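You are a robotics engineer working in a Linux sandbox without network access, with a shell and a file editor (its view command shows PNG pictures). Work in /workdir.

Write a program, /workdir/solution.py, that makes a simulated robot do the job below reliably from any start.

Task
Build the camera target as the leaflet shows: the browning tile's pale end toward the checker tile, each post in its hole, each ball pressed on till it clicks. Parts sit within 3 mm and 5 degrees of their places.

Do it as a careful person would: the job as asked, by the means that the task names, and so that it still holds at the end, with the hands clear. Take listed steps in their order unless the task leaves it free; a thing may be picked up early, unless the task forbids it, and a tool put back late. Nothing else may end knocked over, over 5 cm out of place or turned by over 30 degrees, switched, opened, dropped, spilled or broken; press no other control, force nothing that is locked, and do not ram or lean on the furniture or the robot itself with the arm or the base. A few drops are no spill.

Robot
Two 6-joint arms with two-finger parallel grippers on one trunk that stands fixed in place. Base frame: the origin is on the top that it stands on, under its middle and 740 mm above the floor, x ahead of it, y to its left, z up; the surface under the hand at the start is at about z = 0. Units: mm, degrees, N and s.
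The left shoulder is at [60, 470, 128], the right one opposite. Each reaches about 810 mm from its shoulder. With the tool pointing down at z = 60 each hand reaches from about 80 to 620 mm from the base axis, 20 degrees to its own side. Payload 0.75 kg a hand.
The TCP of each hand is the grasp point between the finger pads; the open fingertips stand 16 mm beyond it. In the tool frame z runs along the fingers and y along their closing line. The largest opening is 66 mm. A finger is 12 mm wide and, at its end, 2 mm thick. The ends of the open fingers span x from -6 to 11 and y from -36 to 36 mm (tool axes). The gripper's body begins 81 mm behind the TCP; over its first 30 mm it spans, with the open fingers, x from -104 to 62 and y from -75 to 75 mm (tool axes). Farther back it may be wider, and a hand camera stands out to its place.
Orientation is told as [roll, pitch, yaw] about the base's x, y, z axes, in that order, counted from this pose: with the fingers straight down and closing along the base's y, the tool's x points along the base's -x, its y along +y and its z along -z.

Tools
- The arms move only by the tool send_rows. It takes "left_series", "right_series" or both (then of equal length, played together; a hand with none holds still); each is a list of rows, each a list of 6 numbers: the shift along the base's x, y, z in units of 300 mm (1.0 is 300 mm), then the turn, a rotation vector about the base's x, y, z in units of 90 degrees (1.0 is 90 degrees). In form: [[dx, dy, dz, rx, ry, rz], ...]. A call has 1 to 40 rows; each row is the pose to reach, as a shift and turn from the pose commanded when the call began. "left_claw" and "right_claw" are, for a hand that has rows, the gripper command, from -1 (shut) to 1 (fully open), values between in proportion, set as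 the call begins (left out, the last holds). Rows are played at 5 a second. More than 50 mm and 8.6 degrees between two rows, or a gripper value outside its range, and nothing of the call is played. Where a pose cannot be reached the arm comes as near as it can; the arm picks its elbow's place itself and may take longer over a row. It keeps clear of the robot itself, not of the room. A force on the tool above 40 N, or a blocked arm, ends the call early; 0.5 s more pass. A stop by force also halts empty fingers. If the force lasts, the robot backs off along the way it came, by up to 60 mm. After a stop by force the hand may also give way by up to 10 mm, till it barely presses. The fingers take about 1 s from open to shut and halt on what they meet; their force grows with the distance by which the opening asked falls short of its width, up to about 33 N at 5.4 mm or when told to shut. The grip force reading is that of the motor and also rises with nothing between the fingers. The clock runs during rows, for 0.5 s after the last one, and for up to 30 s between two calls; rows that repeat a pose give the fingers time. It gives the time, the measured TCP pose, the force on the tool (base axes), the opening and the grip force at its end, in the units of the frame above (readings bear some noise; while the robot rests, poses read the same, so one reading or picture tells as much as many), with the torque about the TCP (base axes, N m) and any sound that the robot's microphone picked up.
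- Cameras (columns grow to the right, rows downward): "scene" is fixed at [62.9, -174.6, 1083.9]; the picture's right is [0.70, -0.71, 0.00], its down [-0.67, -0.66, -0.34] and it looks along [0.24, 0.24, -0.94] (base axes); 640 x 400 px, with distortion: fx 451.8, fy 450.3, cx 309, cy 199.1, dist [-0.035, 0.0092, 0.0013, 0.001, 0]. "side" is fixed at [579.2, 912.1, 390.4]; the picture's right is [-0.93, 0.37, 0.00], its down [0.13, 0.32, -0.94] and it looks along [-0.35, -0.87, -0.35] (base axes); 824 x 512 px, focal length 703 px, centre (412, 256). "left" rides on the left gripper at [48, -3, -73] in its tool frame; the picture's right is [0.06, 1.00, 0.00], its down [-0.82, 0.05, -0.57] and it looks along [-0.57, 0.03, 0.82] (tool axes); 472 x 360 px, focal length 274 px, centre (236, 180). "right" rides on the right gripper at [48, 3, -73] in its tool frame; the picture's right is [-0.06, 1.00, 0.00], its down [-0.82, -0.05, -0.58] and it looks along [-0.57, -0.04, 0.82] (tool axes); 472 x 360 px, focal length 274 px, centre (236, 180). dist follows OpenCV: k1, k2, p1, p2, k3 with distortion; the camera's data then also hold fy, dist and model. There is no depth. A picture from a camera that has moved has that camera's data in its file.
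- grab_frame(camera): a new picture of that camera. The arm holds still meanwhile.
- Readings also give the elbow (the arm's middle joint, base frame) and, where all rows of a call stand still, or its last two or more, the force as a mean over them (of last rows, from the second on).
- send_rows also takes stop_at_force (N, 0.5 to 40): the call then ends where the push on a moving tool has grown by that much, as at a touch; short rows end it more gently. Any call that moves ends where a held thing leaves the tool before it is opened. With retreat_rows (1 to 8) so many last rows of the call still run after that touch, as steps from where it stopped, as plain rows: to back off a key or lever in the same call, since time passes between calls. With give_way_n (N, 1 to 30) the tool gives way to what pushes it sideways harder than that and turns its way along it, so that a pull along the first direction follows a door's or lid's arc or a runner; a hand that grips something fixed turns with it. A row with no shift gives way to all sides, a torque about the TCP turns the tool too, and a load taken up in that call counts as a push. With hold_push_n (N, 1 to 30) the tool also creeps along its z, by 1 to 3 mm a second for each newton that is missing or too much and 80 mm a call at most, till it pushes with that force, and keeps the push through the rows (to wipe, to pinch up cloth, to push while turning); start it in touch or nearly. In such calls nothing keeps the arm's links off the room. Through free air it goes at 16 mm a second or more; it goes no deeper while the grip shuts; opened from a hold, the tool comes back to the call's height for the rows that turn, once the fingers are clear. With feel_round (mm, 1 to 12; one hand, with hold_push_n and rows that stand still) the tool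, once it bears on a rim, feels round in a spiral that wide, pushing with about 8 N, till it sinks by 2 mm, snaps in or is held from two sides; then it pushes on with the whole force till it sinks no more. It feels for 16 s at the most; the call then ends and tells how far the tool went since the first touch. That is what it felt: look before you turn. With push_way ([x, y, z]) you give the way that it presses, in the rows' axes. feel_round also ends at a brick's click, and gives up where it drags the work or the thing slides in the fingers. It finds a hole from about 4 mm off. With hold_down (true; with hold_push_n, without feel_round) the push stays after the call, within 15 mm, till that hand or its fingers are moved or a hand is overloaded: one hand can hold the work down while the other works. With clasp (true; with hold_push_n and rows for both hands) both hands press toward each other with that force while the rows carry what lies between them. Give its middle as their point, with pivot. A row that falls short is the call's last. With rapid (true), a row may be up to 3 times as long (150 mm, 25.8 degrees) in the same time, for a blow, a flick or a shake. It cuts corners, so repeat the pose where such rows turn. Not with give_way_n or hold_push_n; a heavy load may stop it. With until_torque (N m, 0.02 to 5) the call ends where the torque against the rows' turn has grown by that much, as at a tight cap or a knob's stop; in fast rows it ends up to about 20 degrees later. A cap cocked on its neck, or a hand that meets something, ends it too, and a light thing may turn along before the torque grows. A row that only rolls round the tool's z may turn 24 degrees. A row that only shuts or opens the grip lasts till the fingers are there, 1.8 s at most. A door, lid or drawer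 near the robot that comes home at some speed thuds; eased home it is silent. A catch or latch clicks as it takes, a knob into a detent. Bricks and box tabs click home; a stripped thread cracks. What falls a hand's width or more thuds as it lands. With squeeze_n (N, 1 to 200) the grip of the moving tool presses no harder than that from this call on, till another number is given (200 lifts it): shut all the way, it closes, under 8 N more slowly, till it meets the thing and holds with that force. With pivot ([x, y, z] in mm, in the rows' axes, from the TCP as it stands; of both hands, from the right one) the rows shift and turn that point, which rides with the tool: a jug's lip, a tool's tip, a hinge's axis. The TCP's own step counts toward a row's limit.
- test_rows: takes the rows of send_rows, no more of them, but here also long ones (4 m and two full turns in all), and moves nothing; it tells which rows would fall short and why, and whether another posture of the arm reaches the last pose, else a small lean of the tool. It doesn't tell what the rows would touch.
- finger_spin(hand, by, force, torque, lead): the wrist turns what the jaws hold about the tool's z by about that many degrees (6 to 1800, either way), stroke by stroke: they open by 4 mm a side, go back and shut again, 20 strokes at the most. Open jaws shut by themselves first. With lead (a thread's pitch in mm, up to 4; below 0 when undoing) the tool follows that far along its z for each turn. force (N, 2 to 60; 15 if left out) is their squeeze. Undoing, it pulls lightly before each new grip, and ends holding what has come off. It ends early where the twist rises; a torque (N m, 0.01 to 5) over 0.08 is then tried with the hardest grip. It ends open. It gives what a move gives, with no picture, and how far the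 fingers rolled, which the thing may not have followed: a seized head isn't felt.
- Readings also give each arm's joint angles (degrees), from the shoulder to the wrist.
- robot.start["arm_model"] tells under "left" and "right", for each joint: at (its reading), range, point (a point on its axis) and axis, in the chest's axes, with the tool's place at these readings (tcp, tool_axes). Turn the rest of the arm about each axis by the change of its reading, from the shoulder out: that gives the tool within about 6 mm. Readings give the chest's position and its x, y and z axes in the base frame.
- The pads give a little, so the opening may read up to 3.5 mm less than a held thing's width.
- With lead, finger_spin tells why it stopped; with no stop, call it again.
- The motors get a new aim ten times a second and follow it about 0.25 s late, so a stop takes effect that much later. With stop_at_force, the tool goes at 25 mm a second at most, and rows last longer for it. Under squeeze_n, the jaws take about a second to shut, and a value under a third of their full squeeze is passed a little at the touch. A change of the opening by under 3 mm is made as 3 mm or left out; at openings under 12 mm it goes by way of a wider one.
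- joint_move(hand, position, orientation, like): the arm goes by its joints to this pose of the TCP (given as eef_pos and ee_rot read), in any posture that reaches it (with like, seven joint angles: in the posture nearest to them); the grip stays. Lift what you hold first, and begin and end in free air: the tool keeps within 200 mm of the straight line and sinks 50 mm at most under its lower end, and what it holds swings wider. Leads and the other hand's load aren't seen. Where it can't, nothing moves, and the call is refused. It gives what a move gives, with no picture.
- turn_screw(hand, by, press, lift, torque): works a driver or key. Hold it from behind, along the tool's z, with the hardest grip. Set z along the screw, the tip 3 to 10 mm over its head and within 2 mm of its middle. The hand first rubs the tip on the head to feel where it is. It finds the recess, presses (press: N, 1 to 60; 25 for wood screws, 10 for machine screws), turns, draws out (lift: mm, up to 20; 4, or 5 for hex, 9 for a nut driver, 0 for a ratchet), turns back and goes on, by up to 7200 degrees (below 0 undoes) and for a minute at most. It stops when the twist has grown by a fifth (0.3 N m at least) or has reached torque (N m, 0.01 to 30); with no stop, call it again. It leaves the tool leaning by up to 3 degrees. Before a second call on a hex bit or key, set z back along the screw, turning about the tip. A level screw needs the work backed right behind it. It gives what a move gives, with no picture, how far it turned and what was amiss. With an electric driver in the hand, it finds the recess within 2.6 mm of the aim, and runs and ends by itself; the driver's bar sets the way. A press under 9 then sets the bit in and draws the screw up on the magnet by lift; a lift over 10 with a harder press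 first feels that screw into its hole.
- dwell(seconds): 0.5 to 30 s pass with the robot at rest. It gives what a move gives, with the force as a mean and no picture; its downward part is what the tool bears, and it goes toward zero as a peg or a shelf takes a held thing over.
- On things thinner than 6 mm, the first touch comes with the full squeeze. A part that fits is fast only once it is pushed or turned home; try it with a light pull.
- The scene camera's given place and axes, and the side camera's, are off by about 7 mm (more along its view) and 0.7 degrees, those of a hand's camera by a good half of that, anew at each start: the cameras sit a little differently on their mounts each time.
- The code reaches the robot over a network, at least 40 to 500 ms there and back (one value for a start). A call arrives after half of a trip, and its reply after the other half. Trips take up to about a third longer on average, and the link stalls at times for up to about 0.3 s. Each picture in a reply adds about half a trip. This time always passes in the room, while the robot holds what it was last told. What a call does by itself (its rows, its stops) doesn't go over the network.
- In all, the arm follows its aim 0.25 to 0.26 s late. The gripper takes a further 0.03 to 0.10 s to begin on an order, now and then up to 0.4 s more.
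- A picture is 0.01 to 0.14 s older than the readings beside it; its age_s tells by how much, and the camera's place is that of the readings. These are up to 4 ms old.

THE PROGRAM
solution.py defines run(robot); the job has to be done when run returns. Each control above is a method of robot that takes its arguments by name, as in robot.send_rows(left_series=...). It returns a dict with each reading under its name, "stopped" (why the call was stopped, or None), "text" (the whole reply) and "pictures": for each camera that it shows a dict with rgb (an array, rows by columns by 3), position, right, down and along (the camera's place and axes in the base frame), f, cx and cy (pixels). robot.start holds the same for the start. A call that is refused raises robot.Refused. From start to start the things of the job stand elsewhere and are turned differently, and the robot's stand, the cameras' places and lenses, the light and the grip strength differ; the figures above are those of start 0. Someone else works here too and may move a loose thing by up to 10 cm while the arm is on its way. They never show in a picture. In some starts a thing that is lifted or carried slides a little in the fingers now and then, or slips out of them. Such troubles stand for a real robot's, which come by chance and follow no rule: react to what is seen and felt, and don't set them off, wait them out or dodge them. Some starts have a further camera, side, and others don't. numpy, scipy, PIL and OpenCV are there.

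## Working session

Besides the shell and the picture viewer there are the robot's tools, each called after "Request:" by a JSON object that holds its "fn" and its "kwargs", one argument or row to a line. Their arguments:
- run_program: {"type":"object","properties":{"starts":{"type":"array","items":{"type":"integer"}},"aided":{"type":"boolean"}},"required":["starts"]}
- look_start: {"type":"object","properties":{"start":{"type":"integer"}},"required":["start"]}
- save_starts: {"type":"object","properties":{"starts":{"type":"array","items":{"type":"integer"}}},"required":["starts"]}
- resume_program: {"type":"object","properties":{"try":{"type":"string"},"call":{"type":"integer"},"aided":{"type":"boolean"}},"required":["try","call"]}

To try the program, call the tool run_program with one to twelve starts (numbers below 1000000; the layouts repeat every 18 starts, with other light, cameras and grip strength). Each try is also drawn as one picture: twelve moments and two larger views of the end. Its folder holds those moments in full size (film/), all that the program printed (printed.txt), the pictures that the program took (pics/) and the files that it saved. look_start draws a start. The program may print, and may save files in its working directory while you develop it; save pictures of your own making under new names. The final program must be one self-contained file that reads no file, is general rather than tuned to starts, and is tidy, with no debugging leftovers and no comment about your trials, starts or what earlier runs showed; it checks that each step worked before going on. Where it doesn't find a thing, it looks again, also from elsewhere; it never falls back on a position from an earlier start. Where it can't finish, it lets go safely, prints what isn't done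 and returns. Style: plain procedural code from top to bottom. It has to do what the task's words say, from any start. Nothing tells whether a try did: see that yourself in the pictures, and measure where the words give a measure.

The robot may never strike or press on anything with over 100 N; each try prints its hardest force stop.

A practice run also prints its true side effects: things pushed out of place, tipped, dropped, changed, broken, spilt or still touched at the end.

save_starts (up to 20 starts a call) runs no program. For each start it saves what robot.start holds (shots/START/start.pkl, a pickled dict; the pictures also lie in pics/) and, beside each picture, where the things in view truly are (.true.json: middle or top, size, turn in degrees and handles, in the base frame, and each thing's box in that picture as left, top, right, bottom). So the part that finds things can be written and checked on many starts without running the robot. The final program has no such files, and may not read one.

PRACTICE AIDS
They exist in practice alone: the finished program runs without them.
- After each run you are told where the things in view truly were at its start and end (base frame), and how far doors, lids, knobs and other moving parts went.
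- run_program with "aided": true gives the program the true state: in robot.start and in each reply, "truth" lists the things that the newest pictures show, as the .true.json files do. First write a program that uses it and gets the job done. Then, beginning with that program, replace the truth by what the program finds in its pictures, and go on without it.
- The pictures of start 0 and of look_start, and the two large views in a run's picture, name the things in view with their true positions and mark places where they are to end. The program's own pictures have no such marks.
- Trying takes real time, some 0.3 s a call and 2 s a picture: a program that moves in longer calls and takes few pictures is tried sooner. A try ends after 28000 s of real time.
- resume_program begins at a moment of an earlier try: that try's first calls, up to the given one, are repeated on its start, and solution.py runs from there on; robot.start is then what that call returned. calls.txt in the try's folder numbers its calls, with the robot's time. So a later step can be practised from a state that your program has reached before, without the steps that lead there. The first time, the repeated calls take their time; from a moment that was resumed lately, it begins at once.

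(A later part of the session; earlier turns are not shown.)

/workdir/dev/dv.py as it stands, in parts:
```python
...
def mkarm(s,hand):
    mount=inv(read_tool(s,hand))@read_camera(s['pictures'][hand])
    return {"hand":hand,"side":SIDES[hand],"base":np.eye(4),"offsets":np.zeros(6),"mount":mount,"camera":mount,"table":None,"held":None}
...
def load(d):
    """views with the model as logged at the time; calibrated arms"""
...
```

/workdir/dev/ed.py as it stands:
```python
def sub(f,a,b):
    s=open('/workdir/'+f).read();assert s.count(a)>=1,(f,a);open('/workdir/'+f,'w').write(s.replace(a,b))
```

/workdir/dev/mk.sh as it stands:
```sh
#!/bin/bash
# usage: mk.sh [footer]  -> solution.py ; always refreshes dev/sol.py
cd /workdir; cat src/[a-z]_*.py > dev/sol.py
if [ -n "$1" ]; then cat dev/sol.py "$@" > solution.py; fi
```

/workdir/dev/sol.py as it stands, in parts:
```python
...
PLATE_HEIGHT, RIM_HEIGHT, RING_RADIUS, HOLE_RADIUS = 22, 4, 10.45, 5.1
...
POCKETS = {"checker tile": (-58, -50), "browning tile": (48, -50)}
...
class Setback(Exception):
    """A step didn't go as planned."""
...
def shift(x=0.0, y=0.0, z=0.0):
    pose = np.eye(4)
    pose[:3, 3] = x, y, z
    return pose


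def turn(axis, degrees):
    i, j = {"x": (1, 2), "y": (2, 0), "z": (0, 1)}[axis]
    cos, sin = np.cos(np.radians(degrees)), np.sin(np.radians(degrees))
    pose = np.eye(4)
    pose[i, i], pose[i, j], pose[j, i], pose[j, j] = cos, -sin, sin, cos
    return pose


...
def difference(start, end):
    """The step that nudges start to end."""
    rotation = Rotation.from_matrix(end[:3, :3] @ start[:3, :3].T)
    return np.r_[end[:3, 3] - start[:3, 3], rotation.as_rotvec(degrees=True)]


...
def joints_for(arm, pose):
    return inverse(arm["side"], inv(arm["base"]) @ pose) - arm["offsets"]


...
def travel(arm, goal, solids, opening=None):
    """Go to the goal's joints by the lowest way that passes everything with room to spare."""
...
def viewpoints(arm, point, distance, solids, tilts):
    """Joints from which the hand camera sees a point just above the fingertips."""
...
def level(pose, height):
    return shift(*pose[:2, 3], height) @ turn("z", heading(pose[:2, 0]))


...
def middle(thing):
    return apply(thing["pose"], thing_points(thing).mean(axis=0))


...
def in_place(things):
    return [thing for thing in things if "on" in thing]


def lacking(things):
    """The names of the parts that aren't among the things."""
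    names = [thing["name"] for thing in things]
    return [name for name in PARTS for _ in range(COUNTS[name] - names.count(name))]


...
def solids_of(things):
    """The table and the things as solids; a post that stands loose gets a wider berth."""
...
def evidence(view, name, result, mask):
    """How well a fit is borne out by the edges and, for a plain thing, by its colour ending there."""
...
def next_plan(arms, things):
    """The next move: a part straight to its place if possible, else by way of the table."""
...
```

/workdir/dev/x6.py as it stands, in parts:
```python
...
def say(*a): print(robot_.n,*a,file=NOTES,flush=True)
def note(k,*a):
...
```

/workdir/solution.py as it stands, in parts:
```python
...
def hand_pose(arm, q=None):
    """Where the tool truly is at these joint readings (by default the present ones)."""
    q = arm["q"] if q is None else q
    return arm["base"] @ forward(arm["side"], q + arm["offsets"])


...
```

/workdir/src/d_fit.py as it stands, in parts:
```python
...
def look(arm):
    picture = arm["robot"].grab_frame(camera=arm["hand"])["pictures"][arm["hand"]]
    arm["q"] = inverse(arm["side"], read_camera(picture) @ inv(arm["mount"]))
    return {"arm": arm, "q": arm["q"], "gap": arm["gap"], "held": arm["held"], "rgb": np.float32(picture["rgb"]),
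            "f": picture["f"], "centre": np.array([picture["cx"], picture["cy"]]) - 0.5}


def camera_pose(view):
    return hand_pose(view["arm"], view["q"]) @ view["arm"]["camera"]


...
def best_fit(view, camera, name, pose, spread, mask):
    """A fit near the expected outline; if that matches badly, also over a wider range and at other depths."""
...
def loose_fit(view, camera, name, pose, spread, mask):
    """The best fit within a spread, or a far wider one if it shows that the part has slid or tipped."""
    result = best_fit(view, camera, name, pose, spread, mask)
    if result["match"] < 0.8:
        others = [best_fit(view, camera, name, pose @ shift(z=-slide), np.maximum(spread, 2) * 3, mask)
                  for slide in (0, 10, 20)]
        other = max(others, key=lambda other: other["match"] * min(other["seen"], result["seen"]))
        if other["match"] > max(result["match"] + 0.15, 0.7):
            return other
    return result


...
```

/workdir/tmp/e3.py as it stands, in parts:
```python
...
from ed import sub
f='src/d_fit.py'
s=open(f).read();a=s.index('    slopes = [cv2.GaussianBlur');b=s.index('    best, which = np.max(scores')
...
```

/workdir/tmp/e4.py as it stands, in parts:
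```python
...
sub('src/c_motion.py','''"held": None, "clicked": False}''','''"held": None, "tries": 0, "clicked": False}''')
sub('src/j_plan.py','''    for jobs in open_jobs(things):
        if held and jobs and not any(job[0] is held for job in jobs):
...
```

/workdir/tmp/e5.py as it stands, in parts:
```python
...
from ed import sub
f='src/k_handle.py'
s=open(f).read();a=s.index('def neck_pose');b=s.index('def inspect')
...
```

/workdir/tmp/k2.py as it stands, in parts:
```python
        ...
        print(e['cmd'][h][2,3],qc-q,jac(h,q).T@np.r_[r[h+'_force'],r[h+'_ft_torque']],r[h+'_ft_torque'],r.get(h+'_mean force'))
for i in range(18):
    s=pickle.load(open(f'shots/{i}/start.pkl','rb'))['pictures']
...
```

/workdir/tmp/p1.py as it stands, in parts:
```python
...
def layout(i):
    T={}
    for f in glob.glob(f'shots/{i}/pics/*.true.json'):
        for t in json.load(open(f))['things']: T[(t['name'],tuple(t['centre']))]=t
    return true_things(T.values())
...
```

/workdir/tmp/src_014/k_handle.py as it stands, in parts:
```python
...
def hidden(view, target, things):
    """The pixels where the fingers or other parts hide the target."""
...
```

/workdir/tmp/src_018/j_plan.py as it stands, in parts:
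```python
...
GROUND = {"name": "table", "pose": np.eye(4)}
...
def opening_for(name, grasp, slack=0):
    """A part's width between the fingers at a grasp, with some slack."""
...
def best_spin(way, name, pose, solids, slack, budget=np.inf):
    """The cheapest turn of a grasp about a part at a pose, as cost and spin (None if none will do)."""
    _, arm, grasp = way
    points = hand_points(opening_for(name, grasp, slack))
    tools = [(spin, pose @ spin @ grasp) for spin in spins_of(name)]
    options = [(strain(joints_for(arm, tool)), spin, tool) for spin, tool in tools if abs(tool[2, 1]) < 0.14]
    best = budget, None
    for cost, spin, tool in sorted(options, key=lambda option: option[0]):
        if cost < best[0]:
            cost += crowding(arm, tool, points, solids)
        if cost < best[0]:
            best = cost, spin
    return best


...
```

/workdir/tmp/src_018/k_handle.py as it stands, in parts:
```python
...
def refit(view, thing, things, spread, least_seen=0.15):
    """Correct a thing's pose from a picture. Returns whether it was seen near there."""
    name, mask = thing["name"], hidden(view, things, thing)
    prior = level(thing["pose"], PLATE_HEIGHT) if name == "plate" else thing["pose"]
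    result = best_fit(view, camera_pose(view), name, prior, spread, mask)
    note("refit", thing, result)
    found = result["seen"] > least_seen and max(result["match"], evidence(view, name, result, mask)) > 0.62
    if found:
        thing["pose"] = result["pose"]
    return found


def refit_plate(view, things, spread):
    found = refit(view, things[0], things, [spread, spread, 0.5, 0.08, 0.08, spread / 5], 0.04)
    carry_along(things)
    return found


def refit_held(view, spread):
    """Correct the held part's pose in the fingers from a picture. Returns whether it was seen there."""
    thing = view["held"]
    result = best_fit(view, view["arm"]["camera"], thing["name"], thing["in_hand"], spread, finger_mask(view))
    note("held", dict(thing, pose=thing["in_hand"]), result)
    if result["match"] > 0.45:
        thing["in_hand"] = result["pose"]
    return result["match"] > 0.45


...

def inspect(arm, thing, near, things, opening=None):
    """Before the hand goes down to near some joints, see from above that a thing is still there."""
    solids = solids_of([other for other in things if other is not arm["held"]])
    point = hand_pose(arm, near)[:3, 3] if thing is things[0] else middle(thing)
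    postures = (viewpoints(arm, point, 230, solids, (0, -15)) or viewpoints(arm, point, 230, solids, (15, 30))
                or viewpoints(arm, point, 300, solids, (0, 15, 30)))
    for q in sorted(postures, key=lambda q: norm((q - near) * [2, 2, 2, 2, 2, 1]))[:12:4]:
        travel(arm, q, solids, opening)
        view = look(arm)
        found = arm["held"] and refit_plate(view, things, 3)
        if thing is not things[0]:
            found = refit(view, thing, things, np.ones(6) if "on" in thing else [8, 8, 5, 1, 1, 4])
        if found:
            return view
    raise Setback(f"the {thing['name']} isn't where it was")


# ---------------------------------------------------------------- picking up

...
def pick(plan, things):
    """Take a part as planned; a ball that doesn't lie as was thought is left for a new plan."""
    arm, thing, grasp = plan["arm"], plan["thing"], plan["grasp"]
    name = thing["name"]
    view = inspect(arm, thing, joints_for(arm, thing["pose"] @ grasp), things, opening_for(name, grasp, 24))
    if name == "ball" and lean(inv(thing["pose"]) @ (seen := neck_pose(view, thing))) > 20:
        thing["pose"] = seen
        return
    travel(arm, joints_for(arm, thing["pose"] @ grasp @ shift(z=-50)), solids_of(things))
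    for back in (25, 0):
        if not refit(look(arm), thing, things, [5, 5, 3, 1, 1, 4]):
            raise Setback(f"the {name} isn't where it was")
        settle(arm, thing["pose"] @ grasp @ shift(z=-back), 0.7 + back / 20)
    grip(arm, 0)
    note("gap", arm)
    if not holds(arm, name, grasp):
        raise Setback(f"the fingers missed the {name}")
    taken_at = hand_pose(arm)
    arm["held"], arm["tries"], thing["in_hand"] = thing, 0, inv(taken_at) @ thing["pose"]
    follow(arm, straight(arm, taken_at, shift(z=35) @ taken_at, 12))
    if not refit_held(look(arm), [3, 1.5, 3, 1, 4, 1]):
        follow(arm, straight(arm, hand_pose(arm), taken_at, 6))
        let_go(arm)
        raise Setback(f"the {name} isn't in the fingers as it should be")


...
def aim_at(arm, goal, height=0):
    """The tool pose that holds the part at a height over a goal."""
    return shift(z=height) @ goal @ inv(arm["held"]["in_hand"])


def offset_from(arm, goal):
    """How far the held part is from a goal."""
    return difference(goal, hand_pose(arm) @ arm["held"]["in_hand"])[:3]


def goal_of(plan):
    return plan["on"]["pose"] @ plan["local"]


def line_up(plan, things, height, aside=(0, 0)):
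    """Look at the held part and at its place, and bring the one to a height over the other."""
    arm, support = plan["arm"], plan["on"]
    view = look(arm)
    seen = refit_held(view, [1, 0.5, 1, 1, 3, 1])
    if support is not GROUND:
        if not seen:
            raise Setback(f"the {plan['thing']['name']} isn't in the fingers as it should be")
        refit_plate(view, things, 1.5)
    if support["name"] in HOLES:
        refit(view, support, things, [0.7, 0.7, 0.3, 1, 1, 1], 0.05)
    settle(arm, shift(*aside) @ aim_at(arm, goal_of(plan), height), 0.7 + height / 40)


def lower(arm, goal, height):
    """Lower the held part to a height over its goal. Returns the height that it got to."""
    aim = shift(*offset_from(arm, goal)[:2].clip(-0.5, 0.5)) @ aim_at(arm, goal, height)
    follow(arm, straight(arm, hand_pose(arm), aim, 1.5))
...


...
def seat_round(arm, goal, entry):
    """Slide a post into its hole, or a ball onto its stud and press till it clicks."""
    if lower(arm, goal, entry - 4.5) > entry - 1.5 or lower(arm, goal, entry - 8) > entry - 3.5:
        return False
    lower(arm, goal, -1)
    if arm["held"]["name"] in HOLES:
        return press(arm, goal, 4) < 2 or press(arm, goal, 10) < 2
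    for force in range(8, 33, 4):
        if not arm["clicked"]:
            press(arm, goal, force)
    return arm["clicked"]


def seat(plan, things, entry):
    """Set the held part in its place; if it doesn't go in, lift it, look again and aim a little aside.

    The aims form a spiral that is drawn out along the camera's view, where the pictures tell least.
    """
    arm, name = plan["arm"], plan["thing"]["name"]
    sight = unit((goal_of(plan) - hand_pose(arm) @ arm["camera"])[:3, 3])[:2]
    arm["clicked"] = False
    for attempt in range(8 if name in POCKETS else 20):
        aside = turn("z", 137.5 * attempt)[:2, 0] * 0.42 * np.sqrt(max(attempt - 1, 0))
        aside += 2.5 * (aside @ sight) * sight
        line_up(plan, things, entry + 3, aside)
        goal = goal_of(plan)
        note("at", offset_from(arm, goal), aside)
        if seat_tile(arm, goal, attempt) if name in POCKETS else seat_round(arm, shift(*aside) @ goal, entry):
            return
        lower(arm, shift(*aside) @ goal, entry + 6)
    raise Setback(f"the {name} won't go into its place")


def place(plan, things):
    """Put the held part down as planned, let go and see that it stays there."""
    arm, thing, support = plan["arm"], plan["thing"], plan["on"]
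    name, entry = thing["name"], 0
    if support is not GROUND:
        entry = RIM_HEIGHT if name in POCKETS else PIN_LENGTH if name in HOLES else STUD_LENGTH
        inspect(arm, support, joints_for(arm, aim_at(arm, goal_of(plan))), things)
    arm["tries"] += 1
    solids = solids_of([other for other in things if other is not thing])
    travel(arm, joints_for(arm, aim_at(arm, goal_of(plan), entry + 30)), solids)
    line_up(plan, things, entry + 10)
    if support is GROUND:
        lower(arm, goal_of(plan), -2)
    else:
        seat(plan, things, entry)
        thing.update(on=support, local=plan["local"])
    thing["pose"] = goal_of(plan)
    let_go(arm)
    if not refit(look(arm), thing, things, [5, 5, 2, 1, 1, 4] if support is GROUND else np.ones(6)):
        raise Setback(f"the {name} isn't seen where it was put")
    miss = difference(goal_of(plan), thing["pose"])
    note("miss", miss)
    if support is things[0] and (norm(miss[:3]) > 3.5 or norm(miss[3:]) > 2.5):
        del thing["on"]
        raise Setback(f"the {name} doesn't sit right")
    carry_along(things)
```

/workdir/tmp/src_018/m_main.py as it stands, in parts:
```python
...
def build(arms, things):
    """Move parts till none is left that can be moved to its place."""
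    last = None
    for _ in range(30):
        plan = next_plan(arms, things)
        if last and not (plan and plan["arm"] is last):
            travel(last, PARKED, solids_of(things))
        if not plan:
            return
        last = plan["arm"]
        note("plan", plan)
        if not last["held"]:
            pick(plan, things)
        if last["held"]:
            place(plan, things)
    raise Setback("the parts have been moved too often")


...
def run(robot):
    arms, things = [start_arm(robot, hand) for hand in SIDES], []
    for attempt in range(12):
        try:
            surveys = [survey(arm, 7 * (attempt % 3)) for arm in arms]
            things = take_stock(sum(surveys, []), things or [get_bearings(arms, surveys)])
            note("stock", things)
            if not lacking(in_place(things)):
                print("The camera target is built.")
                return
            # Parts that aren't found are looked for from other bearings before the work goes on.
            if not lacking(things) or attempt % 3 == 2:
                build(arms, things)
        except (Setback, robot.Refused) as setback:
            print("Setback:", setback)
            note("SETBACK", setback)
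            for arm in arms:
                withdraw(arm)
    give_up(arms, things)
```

```bash
cd /workdir; python - <<'E'
import sys;sys.path.insert(0,'dev')
from ed import sub
sub('src/d_fit.py','''    if result["match"] < 0.8:
        others''','''    if result["match"] < 0.8 and name != "ball":
        others''')
K='src/k_handle.py'
sub(K,'''    """Correct a thing's pose from a picture. Returns whether it was seen near there."""
    name, mask = thing["name"], hidden(view, things, thing)
    prior = level(thing["pose"], PLATE_HEIGHT) if name == "plate" else thing["pose"]
    result = best_fit(view, camera_pose(view), name, prior, spread, mask)
    note("refit", thing, result)
    found = result["seen"] > least_seen and max(result["match"], evidence(view, name, result, mask)) > 0.62
    if found:
        thing["pose"] = result["pose"]
    return found
''','''    """Correct a thing's pose from a picture. Returns whether it is near there, or None if that place is hidden."""
    name, mask = thing["name"], hidden(view, things, thing)
    prior = level(thing["pose"], PLATE_HEIGHT) if name == "plate" else thing["pose"]
    fitter = best_fit if name == "plate" or "on" in thing else loose_fit
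    result = fitter(view, camera_pose(view), name, prior, spread, mask)
    note("refit", thing, result)
    if result["seen"] <= least_seen:
        return None
    if max(result["match"], evidence(view, name, result, mask)) <= 0.62:
        return False
    thing["pose"] = result["pose"]
    return True
''')
sub(K,'''result = best_fit(view, view["arm"]["camera"]''','''result = loose_fit(view, view["arm"]["camera"]''')
s=open('/workdir/'+K).read()
a=s.index('def inspect(');b=s.index('# ---------------------------------------------------------------- picking up')
s=s[:a]+'''def inspect(arm, thing, tool, things, opening=None):
    """Before the hand goes down to a tool pose, see from above that a thing is still there."""
    solids = solids_of([other for other in things if other is not arm["held"]])
    near = joints_for(arm, tool)
    point = (middle(thing) + tool[:3, 3]) / 2
    for distance, tilts in ((230, (0, -15)), (230, (15, 30)), (300, (0, 15, 30)), (260, (45,))):
        postures = viewpoints(arm, point, distance, solids, tilts)
        if postures:
            travel(arm, min(postures, key=lambda q: norm((q - near) * [2, 2, 2, 2, 2, 1])), solids, opening)
            view = look(arm)
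            if refit_plate(view, things, 3) if thing is things[0] else refit(view, thing, things, [8, 8, 5, 1, 1, 4]):
                return view
    raise Setback(f"the {thing['name']} isn't where it was")


'''+s[b:]
open('/workdir/'+K,'w').write(s)
sub(K,'''inspect(arm, thing, joints_for(arm, thing["pose"] @ grasp), things, opening_for(name, grasp, 24))''','''inspect(arm, thing, thing["pose"] @ grasp, things, opening_for(name, grasp, 24))''')
sub(K,'''inspect(arm, support, joints_for(arm, aim_at(arm, goal_of(plan))), things)''','''inspect(arm, things[0], aim_at(arm, goal_of(plan)), things)''')
sub(K,'''def line_up(plan, things, height, aside=(0, 0)):
    """Look at the held part and at its place, and bring the one to a height over the other."""
    arm, support = plan["arm"], plan["on"]
    view = look(arm)
    seen = refit_held(view, [1, 0.5, 1, 1, 3, 1])
    if support is not GROUND:
        if not seen:
            raise Setback(f"the {plan['thing']['name']} isn't in the fingers as it should be")
        refit_plate(view, things, 1.5)
''','''def held_as_planned(plan):
    thing = plan["arm"]["held"]
    return bool(thing) and norm(difference(plan["grasp"], inv(thing["in_hand"]))) < 10


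def line_up(plan, things, height, aside=(0, 0)):
    """Look at the held part and at its place, and bring the one to a height over the other."""
    arm, support = plan["arm"], plan["on"]
    view = look(arm)
    seen = refit_held(view, [1, 0.5, 1, 1, 3, 1]) or support is GROUND
    if not (seen and held_as_planned(plan)):
        raise Setback(f"the {plan['thing']['name']} has slid in the fingers")
    if support is not GROUND and refit_plate(view, things, 1.5) is False:
        raise Setback("the plate isn't where it was")
''')
sub('src/m_main.py','''        if last["held"]:
            place''','''        if held_as_planned(plan):
            place''')
sub(K,'''    if lower(arm, goal, entry - 4.5) > entry - 1.5 or''','''    if lower(arm, goal, entry - 4.5) > entry - 1.1 or''')
sub(K,'''    The aims form a spiral that is drawn out along the camera's view, where the pictures tell least.
''','''    The aims form a spiral round the spot where the part has sunk deepest. It is drawn out along the
    camera's view, where the pictures tell least.
''')
sub(K,'''    arm["clicked"] = False
    for attempt in range(8 if name in POCKETS else 20):
        aside = turn("z", 137.5 * attempt)[:2, 0] * 0.42 * np.sqrt(max(attempt - 1, 0))
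        aside += 2.5 * (aside @ sight) * sight
''','''    arm["clicked"], deepest, first = False, np.array([0, 0, entry - 0.3]), 1
    for attempt in range(8 if name in POCKETS else 20):
        aside = turn("z", 137.5 * attempt)[:2, 0] * 0.42 * np.sqrt(max(attempt - first, 0))
        aside += 2.5 * (aside @ sight) * sight + deepest[:2]
''')
sub(K,'''            return
        lower(arm, shift(*aside) @ goal, entry + 6)''','''            return
        if name not in POCKETS and offset_from(arm, goal)[2] < deepest[2] - 0.6:
            deepest, first = offset_from(arm, goal), attempt
        lower(arm, shift(*aside) @ goal, entry + 6)''')
sub('src/j_plan.py','''for spin, tool in tools if abs(tool[2, 1]) < 0.14]''','''for spin, tool in tools
               if name in POCKETS or abs(tool[2, 1]) < 0.14]''')
sub('src/m_main.py','range(12)','range(18)')
E
dev/mk.sh; cat tmp/p1.py; cat tmp/r3.py
```

```text
import sys;sys.path.insert(0,'dev')
from dv import *
arms=[{"hand":h,"side":SIDES[h],"base":np.eye(4),"offsets":np.zeros(6),"held":None} for h in SIDES]
def layout(i):
    T={}
    for f in glob.glob(f'shots/{i}/pics/*.true.json'):
        for t in json.load(open(f))['things']: T[(t['name'],tuple(t['centre']))]=t
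    return true_things(T.values())
def sim(things):
    s='';t0=time.time()
    for k in range(30):
        p=next_plan(arms,things)
        if not p: break
        th=p['thing'];th['pose']=p['on']['pose']@p['local']
        s+=f" {th['name'][:2]}[{p['arm']['hand'][0]}{180-lean(p['grasp']):.0f} {p['cost']:.0f}]"
        if p['on'] is GROUND: s+='->(%d,%d)'%tuple(th['pose'][:2,3])
        else: th.update(on=p['on'],local=p['local'])
    return s+' LEFT %s %.0fs'%([t['name'] for t in things if t['name'] in PARTS and 'on' not in t],time.time()-t0)
if __name__=='__main__':
  for i in map(int,sys.argv[1:]): print(i,sim(layout(i)),flush=True)
import sys,re
for d in sys.argv[1:]:
    out=[];cur=None
    for l in open(d+'/notes.txt'):
        w=l.split()
        if len(w)<2: continue
        if w[1]=='PLAN':
            m=re.search(r'-> (.*) (left|right) (\S+) cost (\S+)',l);cur=[w[2][:3]+('>T' if m[1]=='table' else '')+':'+m[2][0]+m[3][:-2]+'@'+w[0],0];out.append(cur)
        if w[1]=='at': cur[1]+=1
        if w[1]=='SETBACK': cur[0]+='!'
    print(d[5:],' '.join(f'{a}x{b}' for a,b in out))
```

```bash
cd /workdir; cat > tmp/p2.py <<'E'
import sys;sys.path.insert(0,'tmp');sys.path.insert(0,'dev')
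from p1 import *
s0=pickle.load(open('shots/0/start.pkl','rb'))
for a in arms: a['camera']=mkarm(s0,a['hand'])['camera']
def tiers(arm,thing,tool,things):
    solids=solids_of([o for o in things if o is not arm['held']]);pt=(middle(thing)+tool[:3,3])/2
    return ''.join('+' if viewpoints(arm,pt,d,solids,t) else '.' for d,t in ((230,(0,-15)),(230,(15,30)),(300,(0,15,30)),(260,(45,))))
for i in map(int,sys.argv[1:]):
    things=layout(i);s=''
    for k in range(30):
        p=next_plan(arms,things)
        if not p: break
        th,arm=p['thing'],p['arm'];a=tiers(arm,th,th['pose']@p['grasp'],things)
        arm['held']=th;th['in_hand']=inv(p['grasp']);b=tiers(arm,things[0],aim_at(arm,goal_of(p)),things) if p['on'] is not GROUND else '';arm['held']=None
        th['pose']=goal_of(p)
        if p['on'] is not GROUND: th.update(on=p['on'],local=p['local'])
        if a.count('+')<3 or (b and b.count('+')<3): s+=f" {th['name'][:2]}:{a}/{b}"
    print(i,k,s,lacking(in_place(things)),flush=True)
E
(python tmp/p2.py 0 1 2 3 4 5 6 7 8 > tmp/o1.txt & python tmp/p2.py 9 10 11 12 13 14 15 16 17 > tmp/o2.txt; wait); cat tmp/o1.txt tmp/o2.txt
```

```text
0 13  []
1 13  []
2 12  []
3 12  []
4 12  []
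5 14  []
6 12  []
7 14  []
8 12  []
9 13  []
10 13  []
11 13  []
12 13  []
13 14  []
14 12  []
15 13  []
16 13  []
17 12  []
```

```bash
cd /workdir; cat > dev/x7.py <<'E'

# fault injection: drop parts on purpose (development only)
_send=send
FAULT=dict(rng=None,picks=0,plan={},left=None)
_pick=pick
def pick(plan,things):
    F=FAULT
    if F['rng'] is None:
        F['rng']=np.random.default_rng(int(abs(robot_.start['left_eef_pos'][0])*1000+np.asarray(robot_.start['pictures']['left']['rgb']).sum())%2**31)
        r=F['rng'];F['plan']={'tile':[int(r.integers(2))],'post':[int(r.integers(5))],'ball':[int(r.integers(2)),3+int(r.integers(2))]};F['n']={'tile':0,'post':0,'ball':0}
    kind=plan['thing']['name'].split()[-1]
    F['left']=int(F['rng'].choice([2,3,5,7,9,12,16,22,28])) if F['n'][kind] in F['plan'][kind] else None
    _pick(plan,things)
    if plan['arm']['held']: F['n'][kind]+=1
def send(arm,aims,opening=None):
    F=FAULT
    if arm['held'] and F['left'] is not None and opening is None:
        if len(aims)>F['left']:
            k=F['left'];F['left']=None;name=arm['held']['name'];kind=name.split()[-1]
            F['plan'][kind]=[n for n in F['plan'][kind] if n>F['n'][kind]]
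            if k: _send(arm,aims[:k])
            _send(arm,[arm['aim']]*3,min(arm['gap']+8,66));_send(arm,[arm['aim']]*5,0)
            say('DROP',name,hand_pose(arm)[:3,3]);print('DROP',robot_.n,name,hand_pose(arm)[:3,3])
            raise Setback('injected drop')
        F['left']-=len(aims)
    return _send(arm,aims,opening)
E
dev/mk.sh dev/log.py dev/x6.py dev/x7.py; python -c "import ast;ast.parse(open('solution.py').read())"; rm -f notes.txt
```

```text
(no output)
```

Request:
{"fn": "run_program", "kwargs": {
  "starts": [87,89,76,74,90,91,93,95],
  "aided": true
}}

```text
start 87: the program ran to its end; ended at 2552 s after 1448 calls; force stops 0; side effects: ct ball3 is still touched; picture: runs/019_start87/film.png
truly, at the start (base frame, mm): target plate middle [369.0, 70.0, 13.0], turned 92.0 degrees; checker tile middle [456.0, -153.0, 8.0], turned -64.0 degrees; browning tile middle [424.0, -392.0, 8.0], turned 66.0 degrees; red post middle [171.0, 267.0, 13.0], turned 106.0 degrees; blue post middle [564.0, 368.0, 51.0], turned 84.0 degrees; green post middle [263.0, 397.0, 44.0], turned -45.0 degrees; yellow post middle [443.0, 389.0, 36.0], turned 165.0 degrees; purple post middle [429.0, 263.0, 29.0], turned -41.0 degrees; marker ball middle [77.0, -98.0, 14.0], turned -76.0 degrees; marker ball middle [311.0, -398.0, 14.0], turned 165.0 degrees; marker ball middle [370.0, -155.0, 14.0], turned -163.0 degrees; marker ball middle [208.0, -195.0, 14.0], turned 178.0 degrees; marker ball middle [375.0, -253.0, 14.0], turned 95.0 degrees; peg strip middle [300.0, -200.0, 7.0], turned -90.0 degrees; post block middle [350.0, 380.0, 10.0], turned -90.0 degrees; leaflet middle [620.0, -166.0, 133.0], turned -91.0 degrees
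truly, at the end (base frame, mm): target plate middle [369.0, 70.0, 13.0], turned 92.0 degrees; checker tile middle [421.0, 14.0, 30.0], turned 92.0 degrees; browning tile middle [417.0, 120.0, 30.0], turned 92.0 degrees; red post middle [310.0, -22.0, 67.0], turned 92.0 degrees; blue post middle [272.0, 149.0, 28.0], turned 39.0 degrees; green post middle [280.0, 205.0, 29.0], turned 111.0 degrees; yellow post middle [358.0, 40.0, 44.0], turned 130.0 degrees; purple post middle [354.0, 160.0, 37.0], turned -60.0 degrees; marker ball middle [242.0, 194.0, 12.0], turned 46.0 degrees; marker ball middle [255.0, 244.0, 12.0], turned 19.0 degrees; marker ball middle [354.0, 160.0, 72.0], turned 95.0 degrees; marker ball middle [289.0, 472.0, 320.0], turned -73.0 degrees; marker ball middle [358.0, 40.0, 86.0], turned 129.0 degrees; post block middle [350.0, 380.0, 10.0], turned -90.0 degrees; peg strip middle [300.0, -200.0, 7.0], turned -90.0 degrees
Setback: the sightings of the plate don't agree
  at 66
DROP 154 checker tile [ 457.1 -136.5   57. ]
Setback: injected drop
  at 154
DROP 328 yellow post [443.5 395.3  69. ]
Setback: injected drop
  at 328
Setback: the yellow post has slid in the fingers
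  at 381
HEARD 545 thud
DROP 546 ball [380.9 123.8 197.9]
Setback: injected drop
  at 546
HEARD 676 thud
DROP 677 ball [303.5  74.7 188.3]
Setback: injected drop
  at 677
lacking 727 ['ball']
Setback: the ball won't go into its place
  at 1018
lacking 1193 ['ball']
Not in place: blue post, green post, ball, ball, ball
cpu 659

start 89: the program ran to its end; ended at 1779 s after 1100 calls; force stops 0; side effects: none; picture: runs/019_start89/film.png
truly, at the start (base frame, mm): target plate middle [376.0, -34.0, 13.0], turned -95.0 degrees; checker tile middle [346.0, -498.0, 8.0], turned -129.0 degrees; browning tile middle [422.0, -280.0, 8.0], turned -85.0 degrees; red post middle [197.0, 56.0, 13.0], turned -143.0 degrees; blue post middle [563.0, 172.0, 51.0], turned -60.0 degrees; green post middle [137.0, 169.0, 44.0], turned -2.0 degrees; yellow post middle [591.0, 53.0, 36.0], turned 170.0 degrees; purple post middle [468.0, 267.0, 29.0], turned 107.0 degrees; marker ball middle [240.0, -34.0, 14.0], turned 132.0 degrees; marker ball middle [171.0, -373.0, 14.0], turned -101.0 degrees; marker ball middle [456.0, -198.0, 14.0], turned -94.0 degrees; marker ball middle [191.0, -71.0, 14.0], turned 144.0 degrees; marker ball middle [228.0, -217.0, 14.0], turned 144.0 degrees; peg strip middle [300.0, -300.0, 7.0], turned -90.0 degrees; post block middle [350.0, 280.0, 10.0], turned -90.0 degrees; leaflet middle [608.0, -293.0, 133.0], turned -95.0 degrees
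truly, at the end (base frame, mm): target plate middle [376.0, -34.0, 13.0], turned -95.0 degrees; checker tile middle [331.0, 29.0, 30.0], turned -95.0 degrees; browning tile middle [323.0, -77.0, 30.0], turned -95.0 degrees; red post middle [446.0, 50.0, 67.0], turned -73.0 degrees; blue post middle [435.0, -69.0, 59.0], turned -91.0 degrees; green post middle [431.0, -128.0, 52.0], turned 31.0 degrees; yellow post middle [391.0, -5.0, 44.0], turned 141.0 degrees; purple post middle [381.0, -124.0, 37.0], turned 116.0 degrees; marker ball middle [431.0, -128.0, 101.0], turned 97.0 degrees; marker ball middle [381.0, -124.0, 72.0], turned 179.0 degrees; marker ball middle [435.0, -69.0, 116.0], turned -85.0 degrees; marker ball middle [446.0, 50.0, 131.0], turned 127.0 degrees; marker ball middle [391.0, -5.0, 86.0], turned 19.0 degrees; peg strip middle [300.0, -300.0, 7.0], turned -90.0 degrees; post block middle [348.0, 280.0, 10.0], turned -90.0 degrees; leaflet middle [608.0, -293.0, 133.0], turned -95.0 degrees
DROP 104 browning tile [ 408.7 -279.6   46.9]
Setback: injected drop
  at 104
DROP 197 purple post [460.1 263.3  65.8]
Setback: injected drop
  at 197
Setback: the purple post has slid in the fingers
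  at 250
HEARD 476 thud
DROP 477 ball [ 364.8 -103.9  157. ]
Setback: injected drop
  at 477
DROP 640 ball [428.3 160.8  98.6]
Setback: injected drop
  at 640
Setback: the fingers missed the ball
  at 735
Setback: the ball has slid in the fingers
  at 822
The camera target is built.
cpu 400

start 76: the program ran to its end; ended at 2441 s after 1282 calls; force stops 0; side effects: none; picture: runs/019_start76/film.png
truly, at the start (base frame, mm): target plate middle [355.0, 1.0, 13.0], turned -91.0 degrees; checker tile middle [339.0, -239.0, 8.0], turned 159.0 degrees; browning tile middle [377.0, -364.0, 8.0], turned -126.0 degrees; red post middle [408.0, 413.0, 13.0], turned -132.0 degrees; blue post middle [162.0, 36.0, 51.0], turned -143.0 degrees; green post middle [486.0, 25.0, 44.0], turned 18.0 degrees; yellow post middle [494.0, 287.0, 36.0], turned 106.0 degrees; purple post middle [398.0, 202.0, 29.0], turned 22.0 degrees; marker ball middle [212.0, -495.0, 14.0], turned 94.0 degrees; marker ball middle [249.0, -402.0, 22.0], turned -17.0 degrees; marker ball middle [175.0, -70.0, 14.0], turned 154.0 degrees; marker ball middle [308.0, -150.0, 14.0], turned -85.0 degrees; marker ball middle [76.0, -264.0, 14.0], turned -73.0 degrees; post block middle [300.0, 280.0, 10.0], turned -90.0 degrees; peg strip middle [247.0, -337.0, 7.0], turned -88.0 degrees; leaflet middle [565.0, -307.0, 133.0], turned -91.0 degrees
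truly, at the end (base frame, mm): target plate middle [355.0, 1.0, 13.0], turned -91.0 degrees; checker tile middle [307.0, 60.0, 30.0], turned -91.0 degrees; browning tile middle [304.0, -46.0, 30.0], turned -91.0 degrees; red post middle [418.0, 90.0, 67.0], turned -19.0 degrees; blue post middle [417.0, -30.0, 59.0], turned -166.0 degrees; green post middle [416.0, -90.0, 52.0], turned 63.0 degrees; yellow post middle [368.0, 31.0, 44.0], turned 75.0 degrees; purple post middle [365.0, -89.0, 37.0], turned -103.0 degrees; marker ball middle [417.0, -30.0, 116.0], turned -12.0 degrees; marker ball middle [365.0, -89.0, 72.0], turned -55.0 degrees; marker ball middle [368.0, 31.0, 86.0], turned -178.0 degrees; marker ball middle [416.0, -90.0, 101.0], turned -100.0 degrees; marker ball middle [418.0, 67.0, 33.0], turned -131.0 degrees; peg strip middle [247.0, -337.0, 7.0], turned -88.0 degrees; post block middle [300.0, 280.0, 10.0], turned -90.0 degrees; leaflet middle [565.0, -307.0, 133.0], turned -91.0 degrees
Setback: the checker tile isn't where it was
  at 72
DROP 158 browning tile [ 382.7 -358.5   57.7]
Setback: injected drop
  at 158
DROP 329 blue post [166.5  39.5  94.9]
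Setback: injected drop
  at 329
Setback: the blue post has slid in the fingers
  at 382
DROP 492 ball [ 253.4 -395.3   57.8]
Setback: injected drop
  at 492
HEARD 659 thud
DROP 660 ball [394.4 -13.7 202.9]
Setback: injected drop
  at 660
lacking 710 ['ball']
lacking 752 ['ball']
lacking 794 ['ball']
Setback: the ball isn't where it was
  at 874
Setback: the ball isn't where it was
  at 932
lacking 982 ['ball']
Setback: the ball isn't where it was
  at 1032
Setback: the ball isn't where it was
  at 1090
lacking 1140 ['ball']
lacking 1182 ['ball']
Setback: the ball isn't where it was
  at 1232
lacking 1282 ['ball']
Not in place: ball
cpu 609

start 74: the program ran to its end; ended at 1866 s after 1190 calls; force stops 0; side effects: none; picture: runs/019_start74/film.png
truly, at the start (base frame, mm): target plate middle [355.0, -49.0, 13.0], turned -93.0 degrees; checker tile middle [272.0, -534.0, 8.0], turned 104.0 degrees; browning tile middle [359.0, -435.0, 8.0], turned -73.0 degrees; red post middle [187.0, 348.0, 13.0], turned -1.0 degrees; blue post middle [372.0, 175.0, 51.0], turned 144.0 degrees; green post middle [168.0, 92.0, 44.0], turned 38.0 degrees; yellow post middle [398.0, 336.0, 36.0], turned -3.0 degrees; purple post middle [468.0, 216.0, 29.0], turned -126.0 degrees; marker ball middle [323.0, -333.0, 14.0], turned -45.0 degrees; marker ball middle [399.0, -327.0, 14.0], turned -117.0 degrees; marker ball middle [163.0, -8.0, 14.0], turned 151.0 degrees; marker ball middle [374.0, -241.0, 14.0], turned 140.0 degrees; marker ball middle [142.0, -246.0, 14.0], turned 83.0 degrees; post block middle [300.0, 230.0, 10.0], turned -90.0 degrees; leaflet middle [563.0, -332.0, 133.0], turned -91.0 degrees; peg strip middle [250.0, -350.0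, 7.0], turned -90.0 degrees
truly, at the end (base frame, mm): target plate middle [355.0, -49.0, 13.0], turned -93.0 degrees; checker tile middle [309.0, 12.0, 30.0], turned -94.0 degrees; browning tile middle [303.0, -94.0, 30.0], turned -93.0 degrees; red post middle [422.0, 37.0, 67.0], turned -27.0 degrees; blue post middle [415.0, -82.0, 59.0], turned 27.0 degrees; green post middle [252.0, 258.0, 12.0], turned -165.0 degrees; yellow post middle [369.0, -20.0, 44.0], turned -34.0 degrees; purple post middle [363.0, -140.0, 37.0], turned -81.0 degrees; marker ball middle [422.0, 37.0, 131.0], turned -123.0 degrees; marker ball middle [369.0, -20.0, 86.0], turned -120.0 degrees; marker ball middle [260.0, -14.0, 13.0], turned 64.0 degrees; marker ball middle [415.0, -82.0, 116.0], turned 138.0 degrees; marker ball middle [363.0, -140.0, 72.0], turned 104.0 degrees; peg strip middle [250.0, -350.0, 7.0], turned -90.0 degrees; leaflet middle [563.0, -332.0, 133.0], turned -91.0 degrees; post block middle [300.0, 230.0, 10.0], turned -90.0 degrees
DROP 103 browning tile [ 361.5 -425.2   59.7]
Setback: injected drop
  at 103
DROP 254 green post [261.1  36.4 110.4]
Setback: injected drop
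  at 254
HEARD 397 thud
DROP 398 ball [350.8 -99.5 187.7]
Setback: injected drop
  at 398
lacking 448 ['ball']
HEARD 571 thud
DROP 572 ball [260.2  -7.9 122.6]
Setback: injected drop
  at 572
lacking 622 ['ball']
Not in place: green post, ball
cpu 599

start 90: the program ran to its end; ended at 1370 s after 782 calls; force stops 0; side effects: none; picture: runs/019_start90/film.png
truly, at the start (base frame, mm): target plate middle [193.0, 174.0, 13.0], turned -83.0 degrees; checker tile middle [391.0, -56.0, 8.0], turned -75.0 degrees; browning tile middle [270.0, -347.0, 8.0], turned -6.0 degrees; red post middle [427.0, 349.0, 13.0], turned 160.0 degrees; blue post middle [493.0, 249.0, 51.0], turned -11.0 degrees; green post middle [452.0, 463.0, 44.0], turned 134.0 degrees; yellow post middle [345.0, 245.0, 36.0], turned -93.0 degrees; purple post middle [237.0, 428.0, 29.0], turned -48.0 degrees; marker ball middle [480.0, 113.0, 14.0], turned -42.0 degrees; marker ball middle [370.0, -215.0, 14.0], turned 179.0 degrees; marker ball middle [147.0, -117.0, 14.0], turned -173.0 degrees; marker ball middle [353.0, -310.0, 14.0], turned 15.0 degrees; marker ball middle [452.0, -172.0, 14.0], turned -124.0 degrees; peg strip middle [300.0, -150.0, 7.0], turned -90.0 degrees; post block middle [350.0, 430.0, 10.0], turned -90.0 degrees; leaflet middle [624.0, -110.0, 133.0], turned -90.0 degrees
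truly, at the end (base frame, mm): target plate middle [193.0, 174.0, 13.0], turned -83.0 degrees; checker tile middle [136.0, 226.0, 30.0], turned -83.0 degrees; browning tile middle [149.0, 120.0, 30.0], turned -83.0 degrees; red post middle [244.0, 271.0, 67.0], turned -21.0 degrees; blue post middle [258.0, 152.0, 59.0], turned -36.0 degrees; green post middle [265.0, 92.0, 52.0], turned 116.0 degrees; yellow post middle [202.0, 206.0, 44.0], turned -74.0 degrees; purple post middle [215.0, 86.0, 37.0], turned -99.0 degrees; marker ball middle [265.0, 92.0, 101.0], turned -79.0 degrees; marker ball middle [202.0, 206.0, 86.0], turned 112.0 degrees; marker ball middle [215.0, 86.0, 72.0], turned -176.0 degrees; marker ball middle [244.0, 271.0, 131.0], turned 83.0 degrees; marker ball middle [258.0, 152.0, 116.0], turned -148.0 degrees; post block middle [350.0, 430.0, 10.0], turned -90.0 degrees
Setback: the sightings of the plate don't agree
  at 66
HEARD 183 thud
DROP 184 browning tile [253.5  18.4 144.4]
Setback: injected drop
  at 184
DROP 274 purple post [253.5 402.5  92. ]
Setback: injected drop
  at 274
DROP 466 ball [ 149.  -116.7   57.3]
Setback: injected drop
  at 466
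DROP 660 ball [202.1 -38.4  53.8]
Setback: injected drop
  at 660
The camera target is built.
cpu 237

start 91: the program ran to its end; ended at 2015 s after 1265 calls; force stops 0; side effects: none; picture: runs/019_start91/film.png
truly, at the start (base frame, mm): target plate middle [258.0, 114.0, 13.0], turned -92.0 degrees; checker tile middle [313.0, -131.0, 8.0], turned -123.0 degrees; browning tile middle [307.0, -286.0, 8.0], turned -78.0 degrees; red post middle [291.0, 617.0, 13.0], turned -75.0 degrees; blue post middle [406.0, 423.0, 51.0], turned 46.0 degrees; green post middle [146.0, 321.0, 12.0], turned -112.0 degrees; yellow post middle [78.0, 153.0, 36.0], turned -24.0 degrees; purple post middle [186.0, 393.0, 29.0], turned 98.0 degrees; marker ball middle [410.0, 142.0, 14.0], turned -152.0 degrees; marker ball middle [63.0, 83.0, 14.0], turned -46.0 degrees; marker ball middle [130.0, 77.0, 14.0], turned -121.0 degrees; marker ball middle [150.0, -260.0, 14.0], turned -86.0 degrees; marker ball middle [107.0, -183.0, 14.0], turned 71.0 degrees; post block middle [250.0, 430.0, 10.0], turned -90.0 degrees; leaflet middle [504.0, -132.0, 133.0], turned -91.0 degrees; peg strip middle [200.0, -150.0, 7.0], turned -90.0 degrees
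truly, at the end (base frame, mm): target plate middle [258.0, 114.0, 13.0], turned -92.0 degrees; checker tile middle [209.0, 173.0, 30.0], turned -91.0 degrees; browning tile middle [207.0, 68.0, 30.0], turned -92.0 degrees; red post middle [322.0, 202.0, 67.0], turned -24.0 degrees; blue post middle [319.0, 82.0, 59.0], turned 13.0 degrees; green post middle [317.0, 23.0, 52.0], turned 163.0 degrees; yellow post middle [271.0, 144.0, 44.0], turned 30.0 degrees; purple post middle [267.0, 23.0, 37.0], turned 67.0 degrees; marker ball middle [319.0, 82.0, 116.0], turned -123.0 degrees; marker ball middle [271.0, 144.0, 86.0], turned -126.0 degrees; marker ball middle [322.0, 202.0, 132.0], turned -166.0 degrees; marker ball middle [317.0, 23.0, 101.0], turned -27.0 degrees; marker ball middle [267.0, 23.0, 72.0], turned 24.0 degrees; post block middle [250.0, 430.0, 10.0], turned -90.0 degrees
DROP 109 checker tile [ 310.2 -126.2   57.7]
Setback: injected drop
  at 109
HEARD 272 thud
DROP 273 blue post [394.2 317.1 125.2]
Setback: injected drop
  at 273
Setback: the ball isn't where it was
  at 486
DROP 549 ball [59.9 88.  55.4]
Setback: injected drop
  at 549
DROP 711 ball [319.6 201.4 174.5]
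Setback: injected drop
  at 711
Not in place: ball
cpu 598

start 93: the program ran to its end; ended at 2626 s after 1515 calls; force stops 0; side effects: none; picture: runs/019_start93/film.png
truly, at the start (base frame, mm): target plate middle [354.0, 4.0, 13.0], turned -91.0 degrees; checker tile middle [455.0, -232.0, 8.0], turned -174.0 degrees; browning tile middle [202.0, -174.0, 8.0], turned -107.0 degrees; red post middle [423.0, 224.0, 13.0], turned 7.0 degrees; blue post middle [521.0, 274.0, 51.0], turned 63.0 degrees; green post middle [451.0, 330.0, 44.0], turned 71.0 degrees; yellow post middle [212.0, -24.0, 36.0], turned 120.0 degrees; purple post middle [542.0, 140.0, 29.0], turned -137.0 degrees; marker ball middle [173.0, 50.0, 14.0], turned -70.0 degrees; marker ball middle [304.0, -494.0, 14.0], turned -86.0 degrees; marker ball middle [516.0, 23.0, 14.0], turned 50.0 degrees; marker ball middle [369.0, -238.0, 14.0], turned -30.0 degrees; marker ball middle [371.0, -378.0, 14.0], turned 175.0 degrees; post block middle [350.0, 280.0, 10.0], turned -90.0 degrees; peg strip middle [300.0, -300.0, 7.0], turned -90.0 degrees; leaflet middle [625.0, -274.0, 133.0], turned -89.0 degrees
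truly, at the end (base frame, mm): target plate middle [354.0, 4.0, 13.0], turned -91.0 degrees; checker tile middle [304.0, 64.0, 30.0], turned -91.0 degrees; browning tile middle [303.0, -42.0, 30.0], turned -91.0 degrees; red post middle [417.0, 93.0, 67.0], turned -32.0 degrees; blue post middle [415.0, -27.0, 59.0], turned 26.0 degrees; green post middle [414.0, -87.0, 52.0], turned 134.0 degrees; yellow post middle [488.0, -69.0, 13.0], turned 155.0 degrees; purple post middle [364.0, -86.0, 37.0], turned -162.0 degrees; marker ball middle [364.0, -86.0, 72.0], turned -101.0 degrees; marker ball middle [417.0, 93.0, 131.0], turned -177.0 degrees; marker ball middle [410.0, 138.0, 11.0], turned -155.0 degrees; marker ball middle [414.0, -87.0, 101.0], turned -17.0 degrees; marker ball middle [415.0, -27.0, 116.0], turned -121.0 degrees; peg strip middle [300.0, -300.0, 7.0], turned -90.0 degrees; post block middle [350.0, 280.0, 10.0], turned -90.0 degrees
STOP 76 stopped in row 4 (right hand): the held thing left the tool; the commanded pose is now the measured one
Setback: the right arm stopped: stopped in row 4 (right hand): the held thing left the tool; the commanded pose is now the measured one
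  at 76
DROP 181 browning tile [296.2 -35.7  78. ]
Setback: injected drop
  at 181
lacking 231 ['browning tile']
HEARD 271 thud
DROP 272 yellow post [317.4  22.2 169.2]
Setback: injected drop
  at 272
lacking 322 ['browning tile']
Setback: the browning tile has slid in the fingers
  at 411
Setback: the browning tile has slid in the fingers
  at 466
Setback: the blue post has slid in the fingers
  at 601
DROP 776 ball [ 392.2 -345.5   73.3]
Setback: injected drop
  at 776
Setback: the ball won't go into its place
  at 1003
HEARD 1081 thud
DROP 1082 ball [355.8  -6.6 205.6]
Setback: injected drop
  at 1082
Setback: the fingers missed the ball
  at 1177
Not in place: yellow post, ball
cpu 633

start 95: the program ran to its end; ended at 1269 s after 818 calls; force stops 0; side effects: none; picture: runs/019_start95/film.png
truly, at the start (base frame, mm): target plate middle [250.0, 90.0, 13.0], turned 69.0 degrees; checker tile middle [453.0, -145.0, 8.0], turned 79.0 degrees; browning tile middle [392.0, -339.0, 8.0], turned -165.0 degrees; red post middle [181.0, 295.0, 13.0], turned 29.0 degrees; blue post middle [338.0, 578.0, 51.0], turned 139.0 degrees; green post middle [530.0, 184.0, 44.0], turned 119.0 degrees; yellow post middle [555.0, 353.0, 36.0], turned -16.0 degrees; purple post middle [471.0, 309.0, 29.0], turned -40.0 degrees; marker ball middle [161.0, -367.0, 14.0], turned -170.0 degrees; marker ball middle [442.0, -31.0, 14.0], turned -17.0 degrees; marker ball middle [240.0, -143.0, 14.0], turned -143.0 degrees; marker ball middle [76.0, -127.0, 14.0], turned -112.0 degrees; marker ball middle [349.0, -128.0, 14.0], turned -59.0 degrees; peg strip middle [300.0, -200.0, 7.0], turned -90.0 degrees; post block middle [350.0, 380.0, 10.0], turned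 -90.0 degrees; leaflet middle [620.0, -184.0, 133.0], turned -92.0 degrees
truly, at the end (base frame, mm): target plate middle [251.0, 90.0, 13.0], turned 69.0 degrees; checker tile middle [275.0, 17.0, 30.0], turned 69.0 degrees; browning tile middle [314.0, 116.0, 30.0], turned 69.0 degrees; red post middle [160.0, 28.0, 67.0], turned 29.0 degrees; blue post middle [203.0, 140.0, 59.0], turned 44.0 degrees; green post middle [226.0, 196.0, 52.0], turned 97.0 degrees; yellow post middle [228.0, 66.0, 44.0], turned -77.0 degrees; purple post middle [272.0, 178.0, 37.0], turned -76.0 degrees; marker ball middle [272.0, 178.0, 72.0], turned 49.0 degrees; marker ball middle [160.0, 28.0, 131.0], turned 22.0 degrees; marker ball middle [228.0, 66.0, 86.0], turned 105.0 degrees; marker ball middle [226.0, 196.0, 101.0], turned -75.0 degrees; marker ball middle [203.0, 140.0, 116.0], turned -162.0 degrees; post block middle [350.0, 380.0, 10.0], turned -90.0 degrees; peg strip middle [300.0, -200.0, 7.0], turned -90.0 degrees
DROP 107 browning tile [ 396.8 -337.1   47.2]
Setback: injected drop
  at 107
DROP 248 yellow post [535.3 315.3  79.4]
Setback: injected drop
  at 248
Setback: the yellow post has slid in the fingers
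  at 301
DROP 504 ball [ 346.4 -113.    58.2]
Setback: injected drop
  at 504
DROP 632 ball [  76.3 -129.5   45. ]
Setback: injected drop
  at 632
The camera target is built.
cpu 246
```

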